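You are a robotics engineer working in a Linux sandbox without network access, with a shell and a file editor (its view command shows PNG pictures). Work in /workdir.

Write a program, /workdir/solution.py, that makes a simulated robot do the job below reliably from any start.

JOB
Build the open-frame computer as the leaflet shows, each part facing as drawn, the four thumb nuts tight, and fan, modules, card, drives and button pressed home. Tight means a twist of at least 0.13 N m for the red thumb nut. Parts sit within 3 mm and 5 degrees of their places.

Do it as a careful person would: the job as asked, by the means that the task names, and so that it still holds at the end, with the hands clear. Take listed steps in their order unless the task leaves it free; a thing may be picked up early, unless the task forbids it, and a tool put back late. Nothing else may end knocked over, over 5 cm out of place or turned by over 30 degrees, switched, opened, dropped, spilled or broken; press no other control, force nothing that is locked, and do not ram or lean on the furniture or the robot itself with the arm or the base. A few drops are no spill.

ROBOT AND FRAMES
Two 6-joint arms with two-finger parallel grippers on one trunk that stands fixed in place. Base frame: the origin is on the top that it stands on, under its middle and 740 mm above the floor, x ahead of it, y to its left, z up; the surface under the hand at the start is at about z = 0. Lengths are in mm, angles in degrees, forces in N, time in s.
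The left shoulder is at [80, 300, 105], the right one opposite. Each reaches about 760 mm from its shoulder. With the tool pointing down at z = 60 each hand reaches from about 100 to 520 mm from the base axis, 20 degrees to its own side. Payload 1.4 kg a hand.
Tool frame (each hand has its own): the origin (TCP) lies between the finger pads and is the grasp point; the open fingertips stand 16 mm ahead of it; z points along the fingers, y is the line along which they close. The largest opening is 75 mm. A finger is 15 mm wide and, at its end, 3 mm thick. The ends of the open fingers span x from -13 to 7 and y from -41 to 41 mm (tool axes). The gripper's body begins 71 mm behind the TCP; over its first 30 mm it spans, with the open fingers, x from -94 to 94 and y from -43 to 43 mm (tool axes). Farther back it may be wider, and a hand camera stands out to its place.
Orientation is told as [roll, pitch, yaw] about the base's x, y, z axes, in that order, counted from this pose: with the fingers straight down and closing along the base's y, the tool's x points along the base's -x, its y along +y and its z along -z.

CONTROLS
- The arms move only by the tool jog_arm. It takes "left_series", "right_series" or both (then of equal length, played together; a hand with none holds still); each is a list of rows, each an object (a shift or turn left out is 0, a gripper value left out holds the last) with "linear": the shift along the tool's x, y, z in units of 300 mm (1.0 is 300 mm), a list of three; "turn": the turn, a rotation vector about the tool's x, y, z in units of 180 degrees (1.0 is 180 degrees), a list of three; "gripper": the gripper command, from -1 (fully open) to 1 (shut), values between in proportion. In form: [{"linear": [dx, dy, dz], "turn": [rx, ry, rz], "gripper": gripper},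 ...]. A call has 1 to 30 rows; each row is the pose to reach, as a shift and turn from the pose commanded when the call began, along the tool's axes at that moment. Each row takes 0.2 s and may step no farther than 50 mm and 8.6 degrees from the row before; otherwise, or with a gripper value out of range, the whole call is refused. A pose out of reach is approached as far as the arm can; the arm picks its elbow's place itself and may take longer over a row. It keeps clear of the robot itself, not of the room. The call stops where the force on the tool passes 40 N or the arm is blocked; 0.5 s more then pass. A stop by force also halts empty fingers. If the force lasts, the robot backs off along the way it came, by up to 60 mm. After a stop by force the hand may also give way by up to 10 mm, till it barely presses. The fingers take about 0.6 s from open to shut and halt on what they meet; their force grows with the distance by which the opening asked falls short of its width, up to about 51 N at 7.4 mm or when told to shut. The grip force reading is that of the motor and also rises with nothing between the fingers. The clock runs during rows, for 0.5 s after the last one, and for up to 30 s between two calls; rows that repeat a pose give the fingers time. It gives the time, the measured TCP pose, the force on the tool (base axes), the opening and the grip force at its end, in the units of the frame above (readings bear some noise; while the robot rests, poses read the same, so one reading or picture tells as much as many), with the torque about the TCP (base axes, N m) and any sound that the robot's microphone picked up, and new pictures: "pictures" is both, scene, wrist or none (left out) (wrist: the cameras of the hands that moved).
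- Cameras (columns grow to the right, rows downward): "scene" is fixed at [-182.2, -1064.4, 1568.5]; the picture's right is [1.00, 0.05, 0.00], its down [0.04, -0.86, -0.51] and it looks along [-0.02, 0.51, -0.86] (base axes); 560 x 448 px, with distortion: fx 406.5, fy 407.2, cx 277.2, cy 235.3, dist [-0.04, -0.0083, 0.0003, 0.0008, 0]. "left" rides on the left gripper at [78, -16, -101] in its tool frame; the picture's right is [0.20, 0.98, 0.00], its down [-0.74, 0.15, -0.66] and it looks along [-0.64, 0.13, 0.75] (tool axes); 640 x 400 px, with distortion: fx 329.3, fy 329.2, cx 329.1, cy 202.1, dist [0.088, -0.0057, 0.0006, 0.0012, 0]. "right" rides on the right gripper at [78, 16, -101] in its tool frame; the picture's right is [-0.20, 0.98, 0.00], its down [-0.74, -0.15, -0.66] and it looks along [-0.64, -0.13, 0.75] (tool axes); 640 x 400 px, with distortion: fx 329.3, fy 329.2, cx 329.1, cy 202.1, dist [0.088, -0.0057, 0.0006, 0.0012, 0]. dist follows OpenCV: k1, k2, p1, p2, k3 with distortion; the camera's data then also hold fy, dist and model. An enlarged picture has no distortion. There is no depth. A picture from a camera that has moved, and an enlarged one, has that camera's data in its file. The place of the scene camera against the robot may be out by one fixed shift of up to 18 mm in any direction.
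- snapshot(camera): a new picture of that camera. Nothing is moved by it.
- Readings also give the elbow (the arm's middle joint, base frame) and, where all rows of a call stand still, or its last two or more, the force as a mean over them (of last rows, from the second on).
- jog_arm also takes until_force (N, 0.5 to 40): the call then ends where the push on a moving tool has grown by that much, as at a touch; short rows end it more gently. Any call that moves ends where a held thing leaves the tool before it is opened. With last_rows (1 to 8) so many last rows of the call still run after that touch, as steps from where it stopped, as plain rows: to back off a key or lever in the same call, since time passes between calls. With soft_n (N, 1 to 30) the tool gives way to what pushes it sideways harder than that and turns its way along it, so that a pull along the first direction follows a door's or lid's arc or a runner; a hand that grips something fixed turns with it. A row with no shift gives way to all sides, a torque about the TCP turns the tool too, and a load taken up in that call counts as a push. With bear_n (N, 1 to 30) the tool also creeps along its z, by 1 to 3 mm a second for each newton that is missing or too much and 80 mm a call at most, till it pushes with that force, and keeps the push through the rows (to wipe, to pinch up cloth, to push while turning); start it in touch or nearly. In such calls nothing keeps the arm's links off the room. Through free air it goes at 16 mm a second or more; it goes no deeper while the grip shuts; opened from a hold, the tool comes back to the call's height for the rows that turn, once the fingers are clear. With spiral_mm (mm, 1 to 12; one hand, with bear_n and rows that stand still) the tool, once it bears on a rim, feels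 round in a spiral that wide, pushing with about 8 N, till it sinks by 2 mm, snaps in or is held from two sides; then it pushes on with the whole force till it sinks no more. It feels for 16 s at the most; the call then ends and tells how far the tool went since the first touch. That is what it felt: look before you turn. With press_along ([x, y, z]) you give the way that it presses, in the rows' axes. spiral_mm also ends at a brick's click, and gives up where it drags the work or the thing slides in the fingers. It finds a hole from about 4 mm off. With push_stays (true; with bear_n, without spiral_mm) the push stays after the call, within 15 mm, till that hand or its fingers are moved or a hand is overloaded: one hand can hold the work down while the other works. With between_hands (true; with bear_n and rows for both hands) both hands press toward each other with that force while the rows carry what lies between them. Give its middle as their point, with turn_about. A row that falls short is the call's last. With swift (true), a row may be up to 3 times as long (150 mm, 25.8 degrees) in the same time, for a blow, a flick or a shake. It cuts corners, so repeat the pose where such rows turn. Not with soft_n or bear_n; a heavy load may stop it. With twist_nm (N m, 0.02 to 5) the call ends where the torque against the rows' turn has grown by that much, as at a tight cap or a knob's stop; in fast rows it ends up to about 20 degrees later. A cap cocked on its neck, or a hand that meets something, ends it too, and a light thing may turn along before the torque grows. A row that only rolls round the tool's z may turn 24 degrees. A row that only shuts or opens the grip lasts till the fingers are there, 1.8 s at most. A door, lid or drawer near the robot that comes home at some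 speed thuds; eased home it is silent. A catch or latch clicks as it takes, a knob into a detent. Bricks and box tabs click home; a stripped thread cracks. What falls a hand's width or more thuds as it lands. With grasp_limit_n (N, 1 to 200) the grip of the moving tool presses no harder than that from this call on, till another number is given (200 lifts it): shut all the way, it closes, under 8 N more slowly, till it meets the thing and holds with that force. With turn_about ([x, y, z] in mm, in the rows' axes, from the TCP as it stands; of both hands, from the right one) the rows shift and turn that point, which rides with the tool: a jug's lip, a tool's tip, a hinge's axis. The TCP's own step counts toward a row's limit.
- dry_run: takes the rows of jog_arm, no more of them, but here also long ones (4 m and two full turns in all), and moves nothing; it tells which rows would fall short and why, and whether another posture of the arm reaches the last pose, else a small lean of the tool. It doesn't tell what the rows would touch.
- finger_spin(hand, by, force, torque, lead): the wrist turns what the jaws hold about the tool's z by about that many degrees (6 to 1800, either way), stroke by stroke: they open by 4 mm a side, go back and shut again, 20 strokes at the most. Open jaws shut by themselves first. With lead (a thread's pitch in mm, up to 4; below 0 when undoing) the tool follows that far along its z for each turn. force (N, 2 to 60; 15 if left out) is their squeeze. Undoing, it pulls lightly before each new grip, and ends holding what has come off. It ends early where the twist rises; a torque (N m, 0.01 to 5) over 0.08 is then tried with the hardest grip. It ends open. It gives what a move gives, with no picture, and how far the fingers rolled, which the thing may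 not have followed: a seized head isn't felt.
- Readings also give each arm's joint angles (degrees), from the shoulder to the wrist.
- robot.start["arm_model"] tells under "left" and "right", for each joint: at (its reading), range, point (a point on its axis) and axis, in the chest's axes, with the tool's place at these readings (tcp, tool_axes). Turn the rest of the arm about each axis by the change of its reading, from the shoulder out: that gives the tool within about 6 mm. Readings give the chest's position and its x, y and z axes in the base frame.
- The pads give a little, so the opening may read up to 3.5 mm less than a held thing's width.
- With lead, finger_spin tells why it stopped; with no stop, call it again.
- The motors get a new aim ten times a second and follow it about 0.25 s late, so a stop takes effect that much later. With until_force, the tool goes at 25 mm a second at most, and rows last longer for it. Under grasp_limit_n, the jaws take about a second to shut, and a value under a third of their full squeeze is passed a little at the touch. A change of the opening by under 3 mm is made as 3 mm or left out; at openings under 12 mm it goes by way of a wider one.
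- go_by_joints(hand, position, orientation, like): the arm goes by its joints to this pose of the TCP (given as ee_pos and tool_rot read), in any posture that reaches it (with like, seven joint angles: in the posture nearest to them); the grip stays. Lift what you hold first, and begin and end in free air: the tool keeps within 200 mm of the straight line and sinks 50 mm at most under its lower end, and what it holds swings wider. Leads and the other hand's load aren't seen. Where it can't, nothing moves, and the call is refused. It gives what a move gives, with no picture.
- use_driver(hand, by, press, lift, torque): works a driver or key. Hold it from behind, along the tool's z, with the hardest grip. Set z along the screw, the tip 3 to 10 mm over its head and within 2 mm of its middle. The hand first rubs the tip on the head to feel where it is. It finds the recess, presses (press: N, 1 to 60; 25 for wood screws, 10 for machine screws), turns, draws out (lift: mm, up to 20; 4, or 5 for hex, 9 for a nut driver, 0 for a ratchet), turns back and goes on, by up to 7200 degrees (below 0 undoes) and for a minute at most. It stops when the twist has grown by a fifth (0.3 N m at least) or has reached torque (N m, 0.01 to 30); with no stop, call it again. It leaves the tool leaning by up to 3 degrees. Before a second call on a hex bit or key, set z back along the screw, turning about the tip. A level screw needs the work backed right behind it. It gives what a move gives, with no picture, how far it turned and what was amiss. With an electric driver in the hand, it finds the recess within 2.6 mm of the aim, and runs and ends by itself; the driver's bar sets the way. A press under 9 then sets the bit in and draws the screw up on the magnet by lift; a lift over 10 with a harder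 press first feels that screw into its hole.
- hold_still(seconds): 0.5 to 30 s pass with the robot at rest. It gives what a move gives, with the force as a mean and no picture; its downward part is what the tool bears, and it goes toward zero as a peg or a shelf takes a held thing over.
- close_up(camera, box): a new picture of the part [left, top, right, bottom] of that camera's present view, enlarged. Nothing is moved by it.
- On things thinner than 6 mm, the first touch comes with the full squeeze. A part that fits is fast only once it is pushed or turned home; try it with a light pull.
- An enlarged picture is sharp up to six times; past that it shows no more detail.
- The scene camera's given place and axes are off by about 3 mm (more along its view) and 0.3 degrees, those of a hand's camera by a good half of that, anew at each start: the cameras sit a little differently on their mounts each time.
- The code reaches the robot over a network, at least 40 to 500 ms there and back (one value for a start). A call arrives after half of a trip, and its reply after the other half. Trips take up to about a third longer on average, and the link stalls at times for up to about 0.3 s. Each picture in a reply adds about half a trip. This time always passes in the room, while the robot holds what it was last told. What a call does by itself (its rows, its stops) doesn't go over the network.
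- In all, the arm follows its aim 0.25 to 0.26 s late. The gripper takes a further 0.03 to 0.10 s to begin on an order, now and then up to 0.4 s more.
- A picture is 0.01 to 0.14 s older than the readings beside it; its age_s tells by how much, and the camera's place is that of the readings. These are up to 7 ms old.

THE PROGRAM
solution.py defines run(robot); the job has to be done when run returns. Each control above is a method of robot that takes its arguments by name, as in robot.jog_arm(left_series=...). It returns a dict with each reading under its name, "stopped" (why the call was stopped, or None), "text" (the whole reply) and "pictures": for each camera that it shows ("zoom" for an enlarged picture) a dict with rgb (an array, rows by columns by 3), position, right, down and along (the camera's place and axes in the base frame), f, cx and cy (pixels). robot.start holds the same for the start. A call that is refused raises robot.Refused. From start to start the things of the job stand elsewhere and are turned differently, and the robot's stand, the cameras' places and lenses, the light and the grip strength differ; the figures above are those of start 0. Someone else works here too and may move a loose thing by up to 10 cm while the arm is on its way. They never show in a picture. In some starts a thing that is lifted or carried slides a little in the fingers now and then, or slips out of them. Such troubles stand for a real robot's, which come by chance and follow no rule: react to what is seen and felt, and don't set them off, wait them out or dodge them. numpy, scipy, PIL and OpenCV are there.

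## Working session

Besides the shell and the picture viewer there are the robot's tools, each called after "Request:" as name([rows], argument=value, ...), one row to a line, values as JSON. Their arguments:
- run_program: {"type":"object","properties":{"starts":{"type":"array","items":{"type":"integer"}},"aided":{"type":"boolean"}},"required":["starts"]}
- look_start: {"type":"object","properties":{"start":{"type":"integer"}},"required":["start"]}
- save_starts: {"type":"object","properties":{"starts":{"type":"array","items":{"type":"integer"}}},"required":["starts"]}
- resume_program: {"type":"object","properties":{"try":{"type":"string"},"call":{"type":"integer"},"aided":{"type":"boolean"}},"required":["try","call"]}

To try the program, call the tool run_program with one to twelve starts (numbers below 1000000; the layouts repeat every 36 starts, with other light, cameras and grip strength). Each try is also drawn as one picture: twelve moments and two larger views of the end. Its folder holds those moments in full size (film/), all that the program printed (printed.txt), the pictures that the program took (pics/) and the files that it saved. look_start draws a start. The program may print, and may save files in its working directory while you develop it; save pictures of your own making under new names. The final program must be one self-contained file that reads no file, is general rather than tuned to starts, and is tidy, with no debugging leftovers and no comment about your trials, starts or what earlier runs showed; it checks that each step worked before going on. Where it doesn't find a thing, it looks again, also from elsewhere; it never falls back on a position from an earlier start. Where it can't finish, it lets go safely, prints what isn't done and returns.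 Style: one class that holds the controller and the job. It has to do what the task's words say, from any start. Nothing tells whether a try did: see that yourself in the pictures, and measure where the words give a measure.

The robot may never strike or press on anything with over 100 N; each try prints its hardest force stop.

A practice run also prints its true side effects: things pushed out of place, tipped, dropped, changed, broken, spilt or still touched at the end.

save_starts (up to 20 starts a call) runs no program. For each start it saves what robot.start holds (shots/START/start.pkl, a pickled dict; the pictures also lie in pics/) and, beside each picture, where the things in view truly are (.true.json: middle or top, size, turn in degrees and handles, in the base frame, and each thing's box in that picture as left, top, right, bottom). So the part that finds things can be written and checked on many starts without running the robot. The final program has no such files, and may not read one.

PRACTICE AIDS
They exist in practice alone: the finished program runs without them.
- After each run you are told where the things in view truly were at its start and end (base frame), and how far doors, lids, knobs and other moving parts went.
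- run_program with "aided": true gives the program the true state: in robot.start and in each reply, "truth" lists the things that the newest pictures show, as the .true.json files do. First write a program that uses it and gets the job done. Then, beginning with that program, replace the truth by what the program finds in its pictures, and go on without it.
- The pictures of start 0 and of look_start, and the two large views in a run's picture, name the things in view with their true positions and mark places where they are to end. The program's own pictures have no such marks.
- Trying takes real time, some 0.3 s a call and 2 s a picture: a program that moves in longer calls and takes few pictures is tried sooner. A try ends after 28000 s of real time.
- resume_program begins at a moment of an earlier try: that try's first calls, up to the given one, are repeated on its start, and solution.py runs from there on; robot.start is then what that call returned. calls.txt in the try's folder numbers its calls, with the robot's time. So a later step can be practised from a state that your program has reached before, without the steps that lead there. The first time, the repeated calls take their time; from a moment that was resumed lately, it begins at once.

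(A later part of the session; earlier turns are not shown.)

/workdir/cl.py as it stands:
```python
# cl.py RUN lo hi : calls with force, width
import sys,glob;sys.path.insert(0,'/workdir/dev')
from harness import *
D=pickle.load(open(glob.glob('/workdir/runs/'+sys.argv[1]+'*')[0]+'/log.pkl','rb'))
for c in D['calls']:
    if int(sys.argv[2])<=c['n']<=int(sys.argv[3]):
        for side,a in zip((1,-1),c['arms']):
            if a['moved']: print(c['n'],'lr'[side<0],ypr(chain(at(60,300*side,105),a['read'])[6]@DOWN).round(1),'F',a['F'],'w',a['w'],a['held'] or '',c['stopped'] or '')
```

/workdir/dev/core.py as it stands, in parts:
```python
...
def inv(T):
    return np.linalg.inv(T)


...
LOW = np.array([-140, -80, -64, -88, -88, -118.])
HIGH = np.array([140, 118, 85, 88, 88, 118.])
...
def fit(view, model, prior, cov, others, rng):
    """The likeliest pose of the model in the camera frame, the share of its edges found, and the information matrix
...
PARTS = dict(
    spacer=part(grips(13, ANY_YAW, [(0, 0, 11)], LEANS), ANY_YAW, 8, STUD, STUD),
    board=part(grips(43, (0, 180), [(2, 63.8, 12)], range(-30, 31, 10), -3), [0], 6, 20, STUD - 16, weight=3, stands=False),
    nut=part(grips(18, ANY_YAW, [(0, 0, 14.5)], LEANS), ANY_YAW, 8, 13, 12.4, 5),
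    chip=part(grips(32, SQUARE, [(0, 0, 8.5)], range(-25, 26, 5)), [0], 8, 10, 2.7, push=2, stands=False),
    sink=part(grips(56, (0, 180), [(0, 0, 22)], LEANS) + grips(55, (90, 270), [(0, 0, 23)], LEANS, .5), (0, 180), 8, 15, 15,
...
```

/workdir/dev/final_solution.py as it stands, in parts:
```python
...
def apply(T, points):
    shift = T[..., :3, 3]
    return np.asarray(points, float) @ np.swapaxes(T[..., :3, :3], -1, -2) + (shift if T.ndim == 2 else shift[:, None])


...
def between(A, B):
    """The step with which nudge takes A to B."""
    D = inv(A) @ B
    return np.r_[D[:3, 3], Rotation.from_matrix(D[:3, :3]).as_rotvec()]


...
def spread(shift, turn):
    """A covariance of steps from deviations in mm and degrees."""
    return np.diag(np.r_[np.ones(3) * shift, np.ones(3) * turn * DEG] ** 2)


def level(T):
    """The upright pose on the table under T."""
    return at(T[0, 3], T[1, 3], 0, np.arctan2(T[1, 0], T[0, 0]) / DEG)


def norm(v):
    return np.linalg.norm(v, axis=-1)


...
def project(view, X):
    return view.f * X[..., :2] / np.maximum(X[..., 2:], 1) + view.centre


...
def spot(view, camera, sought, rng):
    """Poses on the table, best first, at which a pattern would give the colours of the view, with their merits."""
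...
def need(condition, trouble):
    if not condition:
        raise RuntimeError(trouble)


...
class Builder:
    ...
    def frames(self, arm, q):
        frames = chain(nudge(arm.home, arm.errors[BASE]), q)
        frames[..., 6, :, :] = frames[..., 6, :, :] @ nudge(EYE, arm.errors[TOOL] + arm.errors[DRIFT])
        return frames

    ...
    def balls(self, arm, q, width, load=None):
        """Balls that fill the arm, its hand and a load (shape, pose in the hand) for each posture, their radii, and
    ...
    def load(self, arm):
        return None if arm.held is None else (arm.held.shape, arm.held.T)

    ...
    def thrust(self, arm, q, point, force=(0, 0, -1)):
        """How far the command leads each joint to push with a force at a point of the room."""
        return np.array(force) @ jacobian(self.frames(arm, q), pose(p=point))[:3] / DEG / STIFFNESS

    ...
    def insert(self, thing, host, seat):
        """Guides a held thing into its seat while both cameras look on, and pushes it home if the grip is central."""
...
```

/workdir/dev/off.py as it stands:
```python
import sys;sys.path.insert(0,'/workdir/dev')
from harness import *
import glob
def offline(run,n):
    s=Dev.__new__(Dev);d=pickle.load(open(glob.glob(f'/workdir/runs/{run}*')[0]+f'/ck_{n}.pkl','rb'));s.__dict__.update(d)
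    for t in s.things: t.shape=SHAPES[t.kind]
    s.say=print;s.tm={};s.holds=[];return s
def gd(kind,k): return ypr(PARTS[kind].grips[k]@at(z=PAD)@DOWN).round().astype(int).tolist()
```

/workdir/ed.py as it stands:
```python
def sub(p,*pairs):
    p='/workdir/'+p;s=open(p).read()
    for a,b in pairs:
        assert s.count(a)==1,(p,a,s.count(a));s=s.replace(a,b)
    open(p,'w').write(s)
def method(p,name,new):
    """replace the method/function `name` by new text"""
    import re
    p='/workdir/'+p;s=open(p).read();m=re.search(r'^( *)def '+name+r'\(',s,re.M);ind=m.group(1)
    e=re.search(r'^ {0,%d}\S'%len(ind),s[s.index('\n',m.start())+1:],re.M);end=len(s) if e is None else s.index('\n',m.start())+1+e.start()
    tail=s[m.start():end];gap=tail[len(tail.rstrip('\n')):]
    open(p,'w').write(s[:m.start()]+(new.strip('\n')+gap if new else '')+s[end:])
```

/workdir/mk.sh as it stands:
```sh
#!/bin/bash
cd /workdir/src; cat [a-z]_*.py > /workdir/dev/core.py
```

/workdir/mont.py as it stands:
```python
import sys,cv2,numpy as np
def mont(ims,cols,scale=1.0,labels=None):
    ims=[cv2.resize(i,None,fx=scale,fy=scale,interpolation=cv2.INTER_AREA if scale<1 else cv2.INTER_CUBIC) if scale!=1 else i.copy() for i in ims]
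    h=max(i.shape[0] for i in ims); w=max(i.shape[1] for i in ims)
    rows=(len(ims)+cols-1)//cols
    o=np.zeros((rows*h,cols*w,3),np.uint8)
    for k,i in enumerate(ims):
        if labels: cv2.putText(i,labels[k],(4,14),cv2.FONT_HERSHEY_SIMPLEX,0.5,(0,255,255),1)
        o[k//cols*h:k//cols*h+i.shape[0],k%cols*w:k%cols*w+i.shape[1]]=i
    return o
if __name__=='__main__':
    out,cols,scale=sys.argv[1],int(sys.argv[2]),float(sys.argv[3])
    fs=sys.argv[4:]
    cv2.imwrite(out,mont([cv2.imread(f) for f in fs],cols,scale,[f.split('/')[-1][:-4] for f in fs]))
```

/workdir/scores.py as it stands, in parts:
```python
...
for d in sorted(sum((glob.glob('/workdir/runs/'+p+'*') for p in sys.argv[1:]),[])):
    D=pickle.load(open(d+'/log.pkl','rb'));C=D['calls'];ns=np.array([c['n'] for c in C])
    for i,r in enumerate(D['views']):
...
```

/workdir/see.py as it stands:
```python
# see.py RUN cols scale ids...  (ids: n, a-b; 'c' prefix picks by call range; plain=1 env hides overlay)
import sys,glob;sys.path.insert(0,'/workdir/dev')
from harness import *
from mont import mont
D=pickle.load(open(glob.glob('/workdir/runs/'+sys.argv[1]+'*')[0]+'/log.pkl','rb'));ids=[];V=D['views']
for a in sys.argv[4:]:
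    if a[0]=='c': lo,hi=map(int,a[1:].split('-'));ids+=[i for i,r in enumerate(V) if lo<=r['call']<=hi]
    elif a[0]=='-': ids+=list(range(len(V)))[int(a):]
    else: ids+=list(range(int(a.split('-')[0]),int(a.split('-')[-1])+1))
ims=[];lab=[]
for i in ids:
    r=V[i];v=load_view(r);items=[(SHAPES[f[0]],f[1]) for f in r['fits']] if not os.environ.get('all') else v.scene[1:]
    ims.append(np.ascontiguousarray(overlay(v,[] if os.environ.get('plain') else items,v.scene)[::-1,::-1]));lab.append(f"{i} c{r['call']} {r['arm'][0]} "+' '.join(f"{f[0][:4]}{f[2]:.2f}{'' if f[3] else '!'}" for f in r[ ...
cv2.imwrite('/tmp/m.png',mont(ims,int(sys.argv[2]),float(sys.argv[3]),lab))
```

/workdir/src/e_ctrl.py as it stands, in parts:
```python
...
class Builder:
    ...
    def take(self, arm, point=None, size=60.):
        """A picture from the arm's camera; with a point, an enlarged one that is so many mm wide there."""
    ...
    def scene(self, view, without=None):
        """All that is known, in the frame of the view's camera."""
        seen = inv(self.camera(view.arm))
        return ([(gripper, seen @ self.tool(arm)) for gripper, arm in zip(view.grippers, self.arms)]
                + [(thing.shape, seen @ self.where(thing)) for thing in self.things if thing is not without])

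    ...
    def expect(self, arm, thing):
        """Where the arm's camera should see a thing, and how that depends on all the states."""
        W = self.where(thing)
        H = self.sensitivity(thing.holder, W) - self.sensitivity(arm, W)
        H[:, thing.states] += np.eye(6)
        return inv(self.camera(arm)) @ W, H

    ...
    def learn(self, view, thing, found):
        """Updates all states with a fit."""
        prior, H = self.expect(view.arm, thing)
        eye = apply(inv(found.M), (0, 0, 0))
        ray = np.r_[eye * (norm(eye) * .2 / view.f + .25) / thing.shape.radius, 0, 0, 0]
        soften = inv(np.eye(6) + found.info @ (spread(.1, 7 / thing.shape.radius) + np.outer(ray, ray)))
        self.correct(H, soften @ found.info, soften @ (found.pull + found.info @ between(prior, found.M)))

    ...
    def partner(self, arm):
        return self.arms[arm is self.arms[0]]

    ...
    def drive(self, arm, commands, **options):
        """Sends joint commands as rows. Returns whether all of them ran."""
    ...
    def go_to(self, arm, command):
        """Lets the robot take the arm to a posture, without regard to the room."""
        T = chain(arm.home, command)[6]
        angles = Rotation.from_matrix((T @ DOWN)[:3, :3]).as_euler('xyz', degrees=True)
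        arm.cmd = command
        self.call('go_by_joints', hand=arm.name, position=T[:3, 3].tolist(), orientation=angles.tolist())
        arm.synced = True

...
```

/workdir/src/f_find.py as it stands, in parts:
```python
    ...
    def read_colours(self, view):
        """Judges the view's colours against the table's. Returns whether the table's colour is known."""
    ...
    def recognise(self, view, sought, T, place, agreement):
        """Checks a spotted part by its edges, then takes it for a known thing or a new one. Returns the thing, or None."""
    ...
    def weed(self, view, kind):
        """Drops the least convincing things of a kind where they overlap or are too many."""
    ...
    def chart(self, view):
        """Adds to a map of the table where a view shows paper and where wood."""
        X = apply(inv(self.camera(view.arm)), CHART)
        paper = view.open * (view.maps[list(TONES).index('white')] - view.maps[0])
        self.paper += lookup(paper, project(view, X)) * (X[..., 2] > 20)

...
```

View /tmp/m.png

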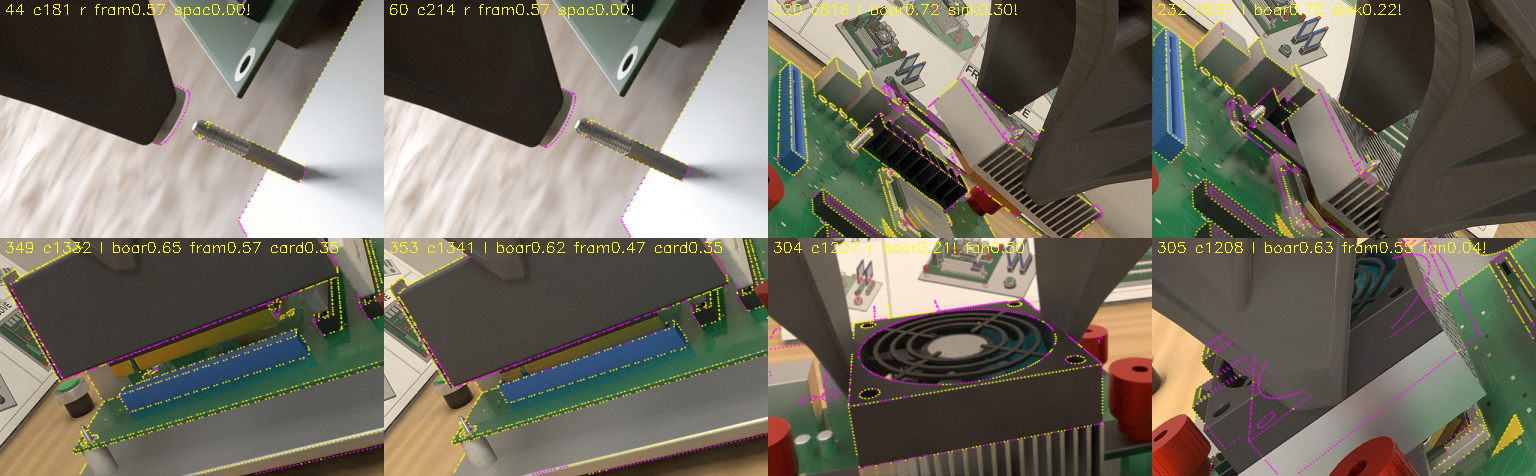

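```bash
cd /workdir; cat > /tmp/e2.py <<'E'
import sys;sys.path.insert(0,'/workdir')
from ed import *
method('src/e_ctrl.py','measure','''
    def measure(self, view, thing, upsets=()):
        """Fits a thing to a view, and learns from it if the fit is good. Returns the fit, or None if too little shows.
        upsets: covariances to allow for in turn, each with the score under which it is tried and the one it must reach."""
        (prior, H), others = self.expect(view.arm, thing), self.scene(view, thing)
        cov, allowed = H @ self.cov @ H.T + spread(.2, .1), 0
        found = fit(view, thing.shape, prior, cov, others, self.rng)
        if found is None or found.count < 20:
            return None
        for upset, poor, ample in upsets:
            score = found.score * found.good
            other = fit(view, thing.shape, prior, cov + H @ upset @ H.T, others, self.rng) if score < poor else None
            if other is not None and other.good and other.score > max(score + .08, ample) and other.count > .7 * found.count:
                found, allowed = other, upset
        if found.good:
            self.cov += allowed
            self.learn(view, thing, found)
        return found
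''')
method('src/e_ctrl.py','look','''
    def look(self, arm, things, point=None, size=60., subject=None):
        """Measures things in a new picture and returns the kinds that are clearly made out. The subject may have shifted.
        In a wide picture the first large thing also puts the arm's calibration to the test."""
        view, seen, untested = self.take(arm, point, size), set(), point is None
        for thing in things:
            upsets = [(self.upset(None, arm), .65, .4)] if untested and thing.holder is None else []
            if thing is subject and thing.holder is self.partner(arm):
                upset = self.upset(thing) + self.upset(None, thing.holder) / 4
                upsets = [(upset, .45, .55)] if PARTS[thing.kind].round else [(upset, .55, .45), (9 * upset, .45, .55)]
            elif thing is subject:
                upsets = [(self.upset(thing), .65, .4), (9 * self.upset(thing), .45, .55)]
            found = self.measure(view, thing, upsets)
            untested &= found is None or found.count < 100
            if found is not None and found.good and found.score > .43:
                seen.add(thing.kind)
        return seen
''')
method('src/e_ctrl.py','sync','''
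    def sync(self, arm):
        """Makes the commanded pose known again; if the robot refuses that here, the shoulder is raised a little first."""
        for attempt in range(4):
            try:
                return self.go_to(arm, np.clip(arm.cmd, LOW + attempt, HIGH - attempt))
            except RuntimeError:
                need(attempt < 3, 'the arm is stuck')
                self.drive(arm, [np.clip(arm.cmd - [0, 3, 0, 1, 0, 0], LOW, HIGH)])
                arm.cmd = arm.read
''')
method('src/f_find.py','discover','''
    def discover(self, view, patterns, patience=2):
        """Finds things in a wide view by their colours."""
        view.matched = []
        for kind in dict.fromkeys(sought.kind for sought in patterns) if self.read_colours(view) else ():
            camera, found, failed = self.camera(view.arm), [], []
            spots = [(*entry, sought) for sought in patterns if sought.kind == kind for entry in spot(view, camera, sought, self.rng)]
            for agreement, T, sought in sorted(spots, key=lambda entry: -entry[0]):
                steps = [between(T, other) for other, tried in failed if tried is sought]
                if agreement < .45 or len(failed) >= patience:
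                    break
                if (any(norm(between(T, other)[:3]) < 1.2 * sought.radius for other, _ in found)
                        or any(norm(step[:3]) < .15 * sought.radius and (abs(step[5]) < .3 or sought.radius < 25) for step in steps)):
                    continue
                count = len(view.matched)
                for place in sought.places:
                    corrected = level(self.camera(view.arm) @ inv(camera) @ T)
                    view.matched += filter(None, [self.recognise(view, sought, corrected, place, agreement)])
                (found if len(view.matched) > count else failed).append((T, sought))
                if len(view.matched) > count:
                    hull = np.concatenate([apply(inv(camera) @ T @ place, model.hull) for model, place in sought.members])
                    outline = cv2.convexHull(project(view, hull[hull[:, 2] > 20]).astype(np.int32))
                    view.unexplained &= cv2.fillConvexPoly(np.zeros(view.open.shape, np.uint8), outline, 1) == 0
            self.weed(view, kind)
        if view.arm.woods:
            self.chart(view)
''')
E
python /tmp/e2.py; ./mk.sh; echo 62; awk '/CHECKPOINT nut/{c++} c>=4' runs/041_start62/log.txt | grep -v "every row" | cut -c1-230 | head -90
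```

```text
62
[1160 2369s 1685r] CHECKPOINT nut
[1160 2369s 1685r] WAY fan [288. 236.   7.] 2.9 [('right', 59, [0, 0, 11, 90, -35, 0])] 
[1200 2443s 1741r]   settled fan [-0.73  0.81 12.04  0.34 -0.12  0.28] F [0.2, -1.2, -1.7] w 55.0 v301
[1203 2448s 1747r]   dipped fan [ 0.14  0.36  1.65 -2.24 -1.11  0.14] F [-5.1, -3.1, 3.9] w 55.0 v303
[1204 2453s 1750r]   pressed fan [-3.14 -0.   -3.12 -2.81 -0.77  0.27] F [-0.3, -1.9, 20.9] w 55.0 v303
  KEY 1206 right hand out of reach, approached as far as the arm can row 6 (row 6: the arm would meet the robot's body; short by 9.0 mm and 2.0 degrees)
  KEY 1206 heard snap
  # 1206 right hand out of reach, approached as far as the arm can: row 6 (row 6: the arm would meet the robot's body; short by 9.0 mm and 2.0 degrees)
[1208 2457s 1761r]   down fan [-1.27 -7.13 -7.97 -2.38 -0.18  0.37] F [-0.3, -3.7, 24.2] w 55.0 v305
  STOP 1209 jog_arm stopped in row 1 (right hand): the force on the tool passed its limit at 40 N (the readings are from after the stop); the commanded pose is now the measured one
[1212 2464s 1770r]   released fan [ 0.06  0.07 -0.09 -0.08 -0.02  0.03] F [0.1, -0.9, -2.4] w 63.0 v307
[1212 2464s 1770r] DONE fan est [ 0.06  0.07 -0.09 -0.08 -0.02  0.03] true [] True
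[1212 2464s 1770r] CHECKPOINT fan
[1212 2464s 1770r] WAY module [492.  27. -71.] 5.1 [('left', 98, [0, 0, 26, 0, -30, 0])] 
[1244 2523s 1811r]   settled module [ 0.92  0.28 12.4   0.07 -0.19 -0.32] F [-1.2, 3.1, -2.9] w 5.8 v317
[1246 2527s 1816r]   dipped module [ 0.52 -0.19  6.57 -0.    0.4  -0.33] F [-2.6, 7.5, 1.7] w 5.8 v318
[1247 2531s 1819r]   pressed module [ 1.88  0.01  5.64 -0.01  0.17 -0.39] F [-3.5, 5.7, 4.3] w 5.8 v318
[1249 2532s 1823r]   felt module [ 0.36 -0.17  5.35 -0.13  0.74 -0.32] F [-2.9, 9.2, -0.4] w 5.8 v319
  STOP 1250 jog_arm stopped in row 8 (left hand): the arm was blocked; the commanded pose is now the measured one
  KEY 1250 heard snap
[1251 2536s 1829r]   down module [-0.17 -0.05 -0.72 -0.33  1.12 -0.25] F [-0.4, 1.2, 3.7] w 5.8 v320
[1254 2542s 1834r]   released module [ 0.19  2.52  0.97  1.11 -0.35  0.04] F [1.4, -3.3, -1.4] w 13.8 v321
[1254 2542s 1834r] DONE module est [ 0.19  2.52  0.97  1.11 -0.35  0.04] true [] True
[1254 2542s 1834r] CHECKPOINT module
[1254 2542s 1834r] WAY module [530.  40. -71.] 2.2 [('left', 98, [0, 0, 26, 0, -30, 0])] 
[1289 2610s 1887r]   settled module [ 0.29  0.31 11.44  0.59  0.31  0.15] F [-1.9, 3.3, -1.8] w 5.8 v332
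[1291 2612s 1891r]   dipped module [0.56 0.01 6.21 0.39 0.77 0.04] F [-2.1, 6.2, 0.8] w 5.8 v333
  STOP 1292 jog_arm stopped in row 8 (left hand): the arm was blocked; the commanded pose is now the measured one
  KEY 1292 heard snap
[1293 2616s 1897r]   down module [-0.26 -0.04 -0.78  0.22  1.44  0.06] F [-0.3, 1.1, 2.4] w 5.8 v334
[1296 2621s 1902r]   released module [ 0.38  2.42  1.09  1.98 -0.3   0.25] F [1.2, -4.6, -1.2] w 13.8 v335
[1296 2621s 1902r] DONE module est [ 0.38  2.42  1.09  1.98 -0.3   0.25] true [array([ 7.19, -1.32, -0.  , -2.05])] True
[1296 2621s 1902r] CHECKPOINT module
[1296 2621s 1902r] WAY card [ 431. -729.  -99.] 3.2 [('right', 96, [0, 0, 58, 90, -40, 0])] 
[1337 2707s 1962r]   settled card [-1.45  1.05 17.99  0.58  0.43 -0.24] F [0.2, 0.9, -0.8] w 17.6 v348
[1340 2712s 1969r]   dipped card [-0.07  0.27  6.18 -1.21 -1.31 -0.32] F [-3.4, -3.1, 2.0] w 17.6 v350
  KEY 1341 heard snap
[1341 2718s 1972r]   pressed card [-1.16  1.07 -3.12 -1.76 -2.24 -0.18] F [0.3, 0.7, 24.1] w 17.6 v350
[1344 2720s 1979r]   down card [ 0.15  0.32  0.74 -1.86 -2.08 -0.28] F [-2.5, -1.0, -0.4] w 17.6 v352
[1348 2726s 1984r]   released card [-0.24 -0.43  1.23 -1.73 -1.9  -0.13] F [-0.7, -0.1, -0.5] w 24.6 v354
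[1348 2726s 1984r] DONE card est [-0.24 -0.43  1.23 -1.73 -1.9  -0.13] true [] True
[1348 2726s 1984r] CHECKPOINT card
[1348 2726s 1989r] WAY button [ 466. -477. -160.] 1.2 [('right', 161, [0, 0, 22, 180, -10, 0])] 
[1385 2799s 2026r]   settled button [-2.57  0.83 19.48  0.07  0.71  3.55] F [-0.4, 0.1, -1.1] w 25.0 v367
[1388 2804s 2030r]   dipped button [ 0.27 -0.08  4.03 -1.83 -3.39  3.51] F [-2.3, 0.7, -1.3] w 25.0 v369
  KEY 1390 right hand out of reach, approached as far as the arm can row 4 (row 4: the arm would meet the robot's body; short by 9.0 mm and 2.0 degrees)
  KEY 1390 heard snap
  # 1390 right hand out of reach, approached as far as the arm can: row 4 (row 4: the arm would meet the robot's body; short by 9.0 mm and 2.0 degrees)
[1392 2809s 2036r]   down button [-0.01  0.03  0.01  0.23  0.26 -0.09] F [-1.0, -0.3, 15.1] w 25.0 v371
[1396 2814s 2040r]   released button [ 0.1   0.04 -0.07 -0.16 -0.34 -0.1 ] F [0.4, 1.0, -3.3] w 33.9 v373
[1396 2814s 2041r] DONE button est [ 0.1   0.04 -0.07 -0.16 -0.34 -0.1 ] true [] True
[1396 2814s 2041r] CHECKPOINT button
[1396 2814s 2041r] WAY drive [406. 254. -60.] 7.1 [('right', 62, [0, 0, 88, 90, -60, 0])] 
[1445 2910s 2090r]   settled drive [ 0.34  1.91 30.59  0.49  0.1  -0.07] F [-0.4, 0.2, -0.8] w 6.1 v386
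[1448 2914s 2096r]   dipped drive [-0.43  0.86 18.73 -2.35  0.83  0.13] F [-2.6, 0.0, 0.5] w 6.1 v388
  KEY 1451 right hand out of reach, approached as far as the arm can row 3 (row 3: the arm would meet the robot's body; short by 17.0 mm and 4.0 degrees)
  # 1451 right hand out of reach, approached as far as the arm can: row 3 (row 3: the arm would meet the robot's body; short by 17.0 mm and 4.0 degrees)
[1453 2920s 2104r]   down drive [-0.27 -0.27  4.39 -1.66  0.14  0.8 ] F [0.2, 0.6, 15.3] w 6.1 v390
[1466 2937s 2125r]   settled drive [ 0.56  2.21 33.06  0.64 -0.08 -0.12] F [-0.5, -1.0, -1.4] w 6.1 v398
[1469 2941s 2130r]   dipped drive [ 0.05  1.54 21.68 -1.73  0.83  0.06] F [-3.9, 0.4, 2.3] w 6.1 v400
  KEY 1471 right hand out of reach, approached as far as the arm can row 3 (row 3: the arm would meet the robot's body; short by 24.0 mm and 5.0 degrees)
  # 1471 right hand out of reach, approached as far as the arm can: row 3 (row 3: the arm would meet the robot's body; short by 24.0 mm and 5.0 degrees)
[1473 2946s 2135r]   down drive [-1.61  0.63  6.09  0.1  -0.14  0.52] F [4.5, -1.7, 6.3] w 6.1 v402
  KEY 1475 right hand out of reach, approached as far as the arm can row 2 (row 2: the arm would meet the robot's body; short by 11.0 mm and 0.0 degrees)
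  # 1475 right hand out of reach, approached as far as the arm can: row 2 (row 2: the arm would meet the robot's body; short by 11.0 mm and 0.0 degrees)
[1477 2950s 2141r]   released drive [-0.33  0.51  6.09  1.42 -3.27  1.53] F [2.8, -1.9, 2.5] w 14.4 v404
[1482 2964s 2155r] NO ROUTE right [-12.64 -40.69  60.32  29.81  10.58 -10.4 ] [-2.49 -4.74 11.43 72.8  -0.55 -9.84]
drive: no way to it
  KEY 1484 right hand out of reach, approached as far as the arm can row 3 (row 3: the arm would meet the robot's body; short by 4.0 mm and 0.0 degrees)
  # 1484 right hand out of reach, approached as far as the arm can: row 3 (row 3: the arm would meet the robot's body; short by 4.0 mm and 0.0 degrees)
[1496 2992s 2170r]   regrip drive [ 1.05  0.39  8.7   1.25 -2.89  0.1 ] F [0.6, 1.1, -0.8] w 6.1 v408
[1498 2996s 2174r]   pressed drive [-0.06 -2.39  0.84 -0.24 -2.48 -0.02] F [1.2, 0.4, 27.0] w 6.1 v408
[1502 3002s 2178r]   home drive [ 0.16  1.17  5.95  0.88 -0.88 -0.03] F [0.2, -0.7, 0.0] w 14.1 v409
drive: it does not snap in
[1504 3006s 2179r] WAY drive [ 349. -330.  -85.] 2.6 [('right', 72, [0, 0, 88, 90, -10, 0])] 
[1535 3054s 2226r]   settled drive [ 0.26  1.54 32.39  0.38 -0.22  0.21] F [-0.4, 0.2, 0.0] w 6.1 v422
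[1538 3059s 2231r]   dipped drive [-0.37 -0.05 17.02 -2.68  0.51  0.15] F [-1.4, 0.5, 0.1] w 6.1 v424
  KEY 1542 heard snap
[1542 3067s 2238r]   pressed drive [-1.2  -3.02 -3.87 -0.97  0.25  0.06] F [1.1, -0.1, 27.0] w 6.1 v424
[1545 3069s 2242r]   down drive [-0.25  0.12  0.9  -0.01  0.05  0.03] F [-1.5, 0.8, 4.4] w 6.1 v426
[1549 3075s 2245r]   released drive [-0.15  0.06  0.98 -0.11 -0.14  0.21] F [-2.1, 0.3, -1.3] w 14.1 v428
[1549 3075s 2245r] DONE drive est [-0.15  0.06  0.98 -0.11 -0.14  0.21] true [] True
[1549 3075s 2245r] CHECKPOINT drive
[1549 3075s 2245r] WAY drive [386. 290. -60.] 8.9 [('right', 32, [0, -12, 88, 90, -60, 0])] 
[1587 3152s 2290r]   settled drive [ 1.95  1.32 33.36  0.69 -0.34 -0.09] F [0.9, -0.5, -1.0] w 6.1 v441
[1590 3157s 2297r]   dipped drive [-0.64 -0.01 18.36 -1.91  1.87  0.18] F [-1.2, 0.2, -0.7] w 6.1 v443
  KEY 1595 right hand out of reach, approached as far as the arm can row 6 (row 6: the arm would meet the robot's body; short by 17.0 mm and 4.0 degrees)
  # 1595 right hand out of reach, approached as far as the arm can: row 6 (row 6: the arm would meet the robot's body; short by 17.0 mm and 4.0 degrees)
[1597 3167s 2307r]   down drive [-1.62  0.08  0.58 -0.22  0.73 -0.12] F [-1.1, 0.5, 13.8] w 6.1 v445
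[1621 3200s 2341r]   settled drive [ 1.86  1.72 33.14  0.46 -0.5  -0.2 ] F [0.8, -0.6, -1.2] w 6.1 v457
```

```bash
cd /workdir; cat > /tmp/own.py <<'E'
import sys;sys.path.insert(0,'/workdir/dev')
from off import *
import re
for d in sorted(glob.glob('/workdir/runs/04[01]*')):
    D=pickle.load(open(d+'/log.pkl','rb'));C=D['calls'];ck=sorted(int(f.split('_')[-1][:-4]) for f in glob.glob(d+'/ck_*'));b=offline(d.split('/')[-1],ck[-1])
    for l in open(d+'/log.txt'):
        m=re.match(r"  # (\d+) (\w+) hand out of reach.*?\((row \d+: .*)\)",l)
        if m:
            n=int(m[1]);i=[c['n'] for c in C].index(n);s=int(m[2]=='right');a=b.arms[s];p=C[i-1]['arms'][s];c=C[i]['arms'][s]
            q=p['cmd']+a.errors[OFFSET];pt=b.frames(a,q)[6][:3,3]
            print(d[-2:],n,m[2][0],m[3][:60],p['held'],p['cmd'].round(),'own',[int(b.balls(a,q+f*b.thrust(a,q,pt),10)[2][0]) for f in (0,10,20,30)],'F',np.round(c['F']))
E
python /tmp/own.py
```

```text
51 285 r row 23: the arm would meet the robot's body; short by 3.0 mm None [ 89. -14.  13.  71.  -1. -47.] own [51, 38, 26, 19] F [0. 0. 2.]
57 1164 l row 1: the arm can't take that pose from this posture; short None [-29.   7.  17.  65.  10. -87.] own [120, 121, 120, 119] F [-0. -0.  0.]
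57 1344 l row 1: the arm can't take that pose from this posture; short None [-41.  29.  -8.  72.  -0. -62.] own [168, 169, 171, 171] F [ 0. -0. -1.]
60 637 l row 1: the arm can't take that pose from this posture; short None [-36. -19.  52.  65.  17.  63.] own [20, 16, 15, 15] F [ 0. -0. -1.]
62 1206 r row 6: the arm would meet the robot's body; short by 9.0 mm  fan [ 27. -27.  46.  40. -15.  18.] own [43, 21, 0, -15] F [-0. -4. 24.]
62 1390 r row 4: the arm would meet the robot's body; short by 9.0 mm  button [-19. -20.  48.  51.   1. -23.] own [1, -6, -14, -22] F [-1. -0. 15.]
62 1451 r row 3: the arm would meet the robot's body; short by 17.0 mm drive [-14. -38.  56.  19.  12. -12.] own [47, 7, -30, -59] F [ 0.  1. 15.]
62 1471 r row 3: the arm would meet the robot's body; short by 24.0 mm drive [-14. -42.  57.  19.  11. -11.] own [45, 3, -35, -57] F [ 4. -2.  6.]
62 1475 r row 2: the arm would meet the robot's body; short by 11.0 mm None [-14. -42.  58.  19.  11. -11.] own [41, 1, -35, -55] F [ 3. -2.  2.]
62 1484 r row 3: the arm would meet the robot's body; short by 4.0 mm  None [-14. -41.  60.  28.   8. -12.] own [6, -24, -49, -50] F [ 1.  1. -3.]
62 1595 r row 6: the arm would meet the robot's body; short by 17.0 mm drive [-35. -43.  62.  16.  29. -24.] own [45, 10, -17, -30] F [-1.  0. 14.]
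62 1629 r row 5: the arm would meet the robot's body; short by 6.0 mm  drive [-34. -43.  62.  17.  29. -24.] own [41, 7, -20, -31] F [-1.  1. 13.]
62 1668 r row 6: the arm would meet the robot's body; short by 6.0 mm  drive [-35. -44.  64.  13.  30. -23.] own [45, 15, -12, -24] F [-0. -1. 17.]
62 1672 r row 1: the arm would meet the robot's body; short by 4.0 mm  None [-35. -44.  63.  15.  31. -22.] own [44, 10, -17, -29] F [ 1. -0.  1.]
62 1681 r row 2: the arm would meet the robot's body; short by 7.0 mm  None [-35. -41.  67.  27.  25. -24.] own [2, -14, -23, -32] F [ 1.  2. -1.]
62 1685 r row 3: the arm would meet the robot's body; short by 7.0 mm  None [-33. -40.  61.  30.  25. -23.] own [6, -20, -40, -43] F [ 1.  2. -3.]
64 1513 l row 1: joint 4 at its end (1 is at the shoulder); short by 2 module [-61.  27.   4.  90.   7.  22.] own [47, 65, 86, 109] F [ 1. -0.  3.]
64 1516 l row 1: joint 4 at its end (1 is at the shoulder); short by 2 module [-60.  27.   4.  91.   7.  22.] own [47, 65, 86, 109] F [ 2. -1.  4.]
64 1519 l row 1: joint 4 at its end (1 is at the shoulder); short by 2 module [-60.  27.   4.  91.   7.  22.] own [47, 65, 86, 109] F [ 0. -0.  4.]
64 1522 l row 1: joint 4 at its end (1 is at the shoulder); short by 2 module [-60.  27.   4.  91.   7.  22.] own [47, 65, 86, 109] F [ 0. -1.  4.]
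64 1525 l row 1: joint 4 at its end (1 is at the shoulder); short by 2 module [-60.  27.   4.  91.   7.  22.] own [47, 65, 86, 109] F [ 0. -0.  4.]
64 1528 l row 1: joint 4 at its end (1 is at the shoulder); short by 2 module [-61.  27.   4.  91.   7.  22.] own [47, 65, 86, 109] F [1. 0. 4.]
64 1531 l row 1: joint 4 at its end (1 is at the shoulder); short by 2 module [-61.  27.   4.  91.   7.  22.] own [47, 65, 86, 109] F [ 1. -1.  4.]
64 1534 l row 1: joint 4 at its end (1 is at the shoulder); short by 2 module [-61.  27.   4.  91.   7.  22.] own [47, 65, 86, 109] F [0. 0. 3.]
64 1537 l row 1: joint 4 at its end (1 is at the shoulder); short by 2 module [-61.  27.   4.  91.   7.  22.] own [47, 65, 86, 109] F [ 0. -0.  3.]
64 1540 l row 1: joint 4 at its end (1 is at the shoulder); short by 2 module [-61.  27.   4.  91.   7.  22.] own [47, 65, 85, 109] F [ 1. -0.  4.]
```

```bash
cd /workdir; for s in 60 61 63 64; do echo == $s; grep -v "every row" runs/041_start$s/log.txt | grep -B3 -A2 -E "^(sink|chip|card|nut):" | cut -c1-210; done
```

```text
== 60
[859 1633s 1202r] DONE chip est [ 0.15  0.02  0.09 -0.27  0.38  0.14] true [array([ 4.17,  9.99, -0.48,  0.32])] False
[859 1633s 1202r] CHECKPOINT chip
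[859 1633s 1202r] WAY sink [ 303. -209.  -88.] 2.9 [('left', 3, [0, 0, 23, 0, -30, 0])] 
sink: the fingers missed it
[884 1682s 1221r] WAY sink [ 303. -209.  -88.] 6.0 [('right', 27, [0, 0, 25, 90, -50, 0])] 
[914 1738s 1256r]   settled sink [-1.13 -0.27 21.96 -0.08  0.21  0.28] F [0.1, 2.0, -0.7] w 55.4 v247
== 61
[1394 2520s 1903r] DONE module est [ 0.24 -0.16  0.81 -3.44  0.74  0.06] true [array([ 2.89,  0.2 ,  0.54, -0.88])] True
[1394 2520s 1903r] CHECKPOINT module
[1394 2520s 1906r] WAY card [ 308. -209.  -70.] 15.7 [('right', 102, [0, 0, 58, 90, -10, 0]), ('left', 259, [0, -54, 42, 90, 70, -180]), ('right', 231, [0, 18, 26, 90, -40, 180]), ('left', 102, [0, 0, 58, 90, -
card: the fingers missed it
[1457 2625s 1959r] WAY card [346. -13.  59.] 12.1 [('left', 259, [0, -54, 42, 90, 70, -180]), ('right', 231, [0, 18, 26, 90, -40, 180]), ('left', 98, [0, 0, 58, 90, -30, 0])] 
[1522 2739s 2040r]   settled card [-0.23  1.29 17.5   0.38 -0.05  0.05] F [0.4, -0.8, -2.5] w 17.6 v406
== 63
  # 848 right hand would fall short: row 20 (row 20: the arm would meet the robot's body; short by 26.0 mm and 324.0 degrees; another posture of the arm reaches the last pose)
  KEY 849 right hand would fall short row 20 (row 20: the arm would meet the robot's body; short by 27.0 mm and 322.0 degrees; another posture of the arm reaches the last pose)
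  # 849 right hand would fall short: row 20 (row 20: the arm would meet the robot's body; short by 27.0 mm and 322.0 degrees; another posture of the arm reaches the last pose)
nut: no way to it
[851 1348s 1099r] WAY nut [ 138. -409.  107.] 1.6 [('right', 239, [0, 0, 15, -90, -10, 0])] 
[888 1400s 1136r]   settled nut [ 0.33 -0.76 20.02  0.28 -0.27 -2.21] F [-0.6, -0.2, 0.2] w 16.2 v249
== 64
[732 1374s 1021r] DONE nut est [-0.4  -0.76 -0.22 -0.11  0.37  3.67] true [] False
[732 1374s 1021r] CHECKPOINT nut
[732 1374s 1021r] WAY chip [ 305. -158.  -75.] 2.0 [('left', 1, [0, 0, 9, 0, -20, 0])] 
chip: the fingers missed it
[751 1407s 1034r] WAY chip [ 304. -158.  -75.] 2.1 [('right', 23, [0, 0, 9, 180, -20, 0])] 
chip: the fingers missed it
[775 1452s 1052r] WAY chip [ 304. -158.  -75.] 2.9 [('right', 11, [0, 0, 9, 90, -25, 0])] 
[815 1512s 1088r]   settled chip [-0.24  0.33  6.57  0.45 -0.04 -0.73] F [-0.4, 0.2, -0.9] w 30.8 v204
```

```bash
cd /workdir; echo 60; python cl.py 041_start60 866 884 | cut -c1-120; echo 64;  python cl.py 041_start64 738 776 | cut -c1-120; echo 61; python cl.py 041_start61 1436 1458 | cut -c1-120; grep -v "every row" runs/041_start63/log.txt | grep -B12 "^nut:" | cut -c1-170 | head -7
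```

```text
60
866 l [ 314.  -188.7   69.6  -85.1  -31.1   -2.2] F [-1.4, 2.1, -1.0] w 71.8  
869 l [ 313.9 -199.2   54.4  -85.1  -31.4   -2.4] F [-3.6, 4.5, -1.5] w 71.8  
871 l [ 311.6 -196.2   50.2  -85.   -30.6   -2.9] F [-0.6, 0.3, -0.4] w 71.8  
872 l [ 313.1 -200.6   51.7  -85.2  -31.7   -2.7] F [1.3, -2.7, 0.8] w 71.8  
873 l [ 313.9 -208.3   36.3  -85.4  -31.2   -2.4] F [1.4, -1.3, 0.4] w 71.8  
875 l [ 313.6 -208.3   36.5  -85.   -31.3   -2.7] F [-1.5, 1.1, -0.1] w 71.8  
876 l [ 312.5 -207.    34.2  -84.5  -31.    -3.2] F [1.8, -2.3, 1.5] w 71.8  
877 l [ 312.  -207.9   34.3  -84.9  -31.2   -3.3] F [2.2, -3.7, 1.7] w 71.8  
878 l [ 313.5 -211.    35.6  -85.5  -32.    -2.7] F [0.9, -0.1, -0.4] w 71.8  
879 l [ 313.  -208.7   32.5  -85.4  -31.4   -2.8] F [-0.5, 2.5, -1.4] w 71.8  
880 l [ 312.5 -208.6   42.8  -85.1  -32.1   -2.6] F [-0.2, 0.1, -0.1] w 71.8  
881 l [ 312.6 -208.6   42.7  -85.1  -32.1   -2.6] F [-0.4, 0.3, 0.5] w 71.8  
882 l [ 311.9 -187.9   79.3  -85.   -32.4   -2.5] F [-0.2, 0.9, -1.0] w 71.8  
883 l [ 311.  -188.3   79.4  -85.1  -32.4   -2.5] F [-2.0, 2.0, 0.2] w 74.8  
884 l [ 308.5 -173.7  100.5  -84.9  -31.9   -2.7] F [-0.7, 1.4, -0.2] w 74.8  
64
739 l [ 281.4 -152.5   52.8  -70.9  -19.5   -4.1] F [0.8, -1.0, 0.4] w 47.9  
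741 l [ 283.3 -157.6   32.7  -70.9  -19.    -4.2] F [0.1, 0.0, -0.5] w 47.9  
743 l [ 282.9 -158.2   33.1  -71.   -19.1   -4.1] F [1.1, -1.3, 0.0] w 47.9  
744 l [ 283.6 -159.8   38.9  -70.7  -19.9   -4.1] F [0.8, -1.2, 0.3] w 47.9  
745 l [ 284.  -159.2   35.8  -71.1  -19.7   -4.1] F [0.1, -0.5, -0.9] w 47.9  
746 l [ 283.6 -159.4   36.1  -71.   -19.7   -4.6] F [2.4, -3.9, 0.3] w 47.9  
747 l [ 283.2 -159.6   36.2  -71.   -19.7   -4.5] F [1.1, -2.2, -0.2] w 36.4  
748 l [ 283.6 -159.4   36.2  -70.9  -19.7   -4.5] F [2.0, -4.4, 0.5] w 48.2  
749 l [ 280.1 -145.6   74.3  -70.9  -20.    -4.4] F [-1.8, 1.5, -1.3] w 48.2  
750 l [ 279.9 -145.8   74.3  -71.   -20.    -4.4] F [-1.8, 2.9, -2.6] w 52.4  
751 l [ 277.5 -139.2   99.5  -71.1  -20.3   -4.3] F [2.5, -3.5, 1.0] w 52.4  
754 l [237.2 455.6 244.3  47.1 -24.   -3.3] F [2.4, 1.5, 2.6] w 52.4  
755 l [230.  457.7 243.6  48.7 -23.8  -3.3] F [0.0, 0.6, -0.3] w 52.4  
756 l [230.  457.7 243.7  48.7 -23.8  -3.4] F [0.2, -0.6, -0.5] w 0.0  
759 r [ 286.1 -189.8   68.9   97.9  -20.8    5.7] F [0.7, -0.4, 1.7] w 0.0  
760 r [ 285.9 -188.9   67.5   98.6  -21.1    5.4] F [0.7, -0.5, -0.2] w 0.0  
761 r [ 285.9 -188.9   67.5   98.6  -21.1    5.4] F [0.3, 0.1, -0.3] w 48.1  
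764 r [ 283.3 -182.3   48.3   98.3  -21.1    5.6] F [-0.3, 0.0, -1.1] w 48.1  
766 r [ 281.7 -176.7   30.8   98.3  -21.1    5.7] F [0.5, 0.4, 0.8] w 48.1  
768 r [ 281.8 -176.7   30.9   98.3  -21.1    5.7] F [0.5, 1.1, -0.6] w 34.0  
769 r [ 281.2 -176.1   30.3   98.3  -20.9    6. ] F [-2.5, -0.7, 5.9] w 34.0  
770 r [ 281.6 -176.5   30.3   98.2  -20.9    6. ] F [-2.4, -1.0, 6.9] w 33.5  
771 r [ 281.7 -176.5   30.3   98.2  -20.9    6. ] F [-2.2, 0.0, 6.5] w 33.5  
772 r [ 280.1 -176.6   25.2   97.8  -20.6    7.3] F [-0.5, -0.3, 0.5] w 47.5  
773 r [ 284.8 -187.6   62.9   98.1  -20.7    6.8] F [-1.2, 0.3, -0.2] w 47.5  
774 r [ 284.9 -187.6   62.9   98.1  -20.7    6.8] F [-1.2, 0.0, -0.9] w 51.7  
775 r [ 288.1 -195.    86.3   98.5  -20.9    6.3] F [-0.3, -0.7, -0.1] w 51.7  
61
1437 l [ 323.9   35.9  372.7 -131.   -33.7   86.8] F [7.5, 6.1, -2.1] w 17.7 card 
1438 l [ 323.4   35.2  372.2 -131.1  -33.7   86.7] F [4.8, 6.4, 0.5] w 17.7 card 
1442 r [329.5 -67.9 410.8 -19.2  18.9  58.4] F [-8.5, 0.9, -4.1] w 35.6  
1443 r [329.8 -67.8 409.6 -19.3  19.2  58.1] F [-8.3, 0.3, -4.4] w 35.6  
1444 r [329.9 -67.9 409.4 -19.4  19.2  58. ] F [-7.8, 0.3, -4.0] w 35.6  
1448 r [332.1 -66.  427.3 -22.7  15.2  57.5] F [-5.7, 0.6, -4.7] w 35.4  
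1449 r [341.5 -62.2 428.1 -24.4  12.4  56.9] F [-7.7, 0.2, -6.9] w 35.4  
1450 r [341.7 -61.4 425.4 -26.5  12.   55.3] F [-4.2, 0.1, -3.7] w 35.4  
1451 r [342.1 -61.6 427.1 -26.4  11.6  55.7] F [-4.1, 0.3, -3.3] w 35.4  
1452 r [341.5 -62.2 431.2 -26.5  10.9  56.3] F [-5.3, 0.2, -4.5] w 35.4  
1453 r [341.3 -62.4 427.6 -26.6  11.7  55.6] F [-4.3, 0.0, -1.3] w 35.4  
1455 r [354.  -45.4 413.9 -27.   12.4  53.4] F [-8.3, -5.7, -8.3] w 35.4  
1456 r [354.1 -45.5 413.9 -27.   12.4  53.4] F [-9.0, -5.1, -9.6] w 35.4  
1457 r [354.1 -45.1 417.5 -26.8  11.5  54.1] F [-9.3, -6.1, -10.1] w 38.4  
[841 1330s 1086r]   released sink [ 0.75 -0.05 -0.06 -0.38  0.21  0.92] F [0.0, 0.3, 0.6] w 62.4 v234
[841 1330s 1086r] DONE sink est [ 0.75 -0.05 -0.06 -0.38  0.21  0.92] true [array([-0.54,  3.42, -0.94,  0.35])] False
[841 1330s 1086r] CHECKPOINT sink
[841 1330s 1090r] WAY nut [ 138. -409.  107.] 1.2 [('right', 148, [0, 0, 15, 165, -10, 0])] 
  KEY 846 right hand would fall short row 20 (row 20: the arm would meet the robot's body; short by 40.0 mm and 321.0 degrees; another posture of the arm reaches the last
  # 846 right hand would fall short: row 20 (row 20: the arm would meet the robot's body; short by 40.0 mm and 321.0 degrees; another posture of the arm reaches the last 
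  KEY 847 right hand would fall short row 20 (row 20: the arm would meet the robot's body; short by 26.0 mm and 323.0 degrees; another posture of the arm reaches the last
```

```bash
cd /workdir; python see.py 041_start61 4 0.6 c1438-1460; python - <<'E'
import sys;sys.path.insert(0,'/workdir/dev')
from harness import *
D=pickle.load(open('/workdir/runs/041_start61/log.pkl','rb'))
for c in D['calls']:
    if 1434<=c['n']<=1457: print(c['n'],c['control'][:3],[(a['read'].round(1).tolist(),(a['cmd']-a['read']).round(1).tolist()) for a in c['arms'][1:]],c['arms'][0]['F'])
E
```

```text
1435 go_ [([29.3, -8.3, 46.1, -54.5, 17.5, 94.6], [-0.0, 0.1, -0.3, 0.5, 0.1, -0.1])] [0.8, 1.3, -0.3]
1437 jog [([29.1, -8.6, 46.1, -55.0, 21.5, 94.1], [0.1, 0.5, -0.4, 1.0, -3.9, 0.4])] [7.5, 6.1, -2.1]
1438 jog [([29.1, -8.7, 46.2, -54.7, 21.4, 94.1], [0.1, 0.6, -0.4, 0.7, -3.8, 0.4])] [4.8, 6.4, 0.5]
1440 go_ [([29.2, -8.7, 46.2, -54.8, 21.4, 94.1], [0.0, 0.5, -0.4, 0.8, -3.8, 0.4])] [5.2, 6.4, -0.9]
1442 jog [([14.6, 12.8, -43.9, 87.2, 53.3, 61.9], [-1.5, 1.8, -0.8, -5.1, -1.7, 1.2])] [7.0, -0.8, 4.0]
1443 jog [([14.6, 13.0, -44.0, 87.5, 53.3, 61.8], [-1.1, 0.4, 0.2, -6.5, -2.7, 2.1])] [7.5, -1.1, 4.7]
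1444 jog [([14.6, 13.0, -44.1, 87.6, 53.2, 61.8], [-1.1, 0.4, 0.2, -6.5, -2.6, 2.1])] [7.0, -1.0, 3.3]
1448 jog [([15.9, 15.4, -54.2, 90.1, 48.4, 64.9], [-1.1, 0.3, -1.5, -2.4, -1.1, 2.3])] [6.9, -0.5, 3.8]
1449 jog [([16.9, 17.7, -58.9, 90.2, 45.0, 65.6], [-0.9, -0.0, -1.3, -2.2, -1.1, 2.0])] [7.7, 0.1, 4.5]
1450 jog [([17.7, 17.2, -58.7, 90.3, 42.2, 67.0], [-0.7, 0.3, -2.4, -2.3, -1.2, 1.4])] [6.7, 1.1, 4.3]
1451 jog [([17.6, 17.3, -59.1, 90.1, 42.3, 66.9], [-1.1, 0.3, -1.8, -2.1, -0.4, 1.3])] [7.2, -0.2, 4.9]
1452 jog [([17.6, 17.4, -60.4, 90.2, 42.1, 67.1], [-1.2, -0.3, -0.2, -2.2, -0.6, 1.5])] [6.8, -0.5, 4.3]
1453 jog [([17.5, 17.2, -59.3, 90.4, 42.2, 67.0], [-1.0, 0.0, -1.2, -2.4, -0.6, 1.3])] [7.8, 0.8, 3.3]
1455 jog [([20.1, 21.5, -62.8, 90.6, 39.8, 68.7], [0.0, 1.1, -1.2, -2.6, -1.0, 2.9])] [7.0, 3.1, 3.7]
1456 jog [([20.1, 21.6, -62.9, 90.6, 39.8, 68.7], [0.1, 1.0, -1.1, -2.6, -1.0, 2.9])] [8.9, 4.2, 4.9]
1457 jog [([20.2, 21.9, -64.3, 90.7, 39.6, 68.5], [-0.0, 0.7, 0.3, -2.7, -0.8, 3.0])] [8.1, 4.6, 3.4]
```

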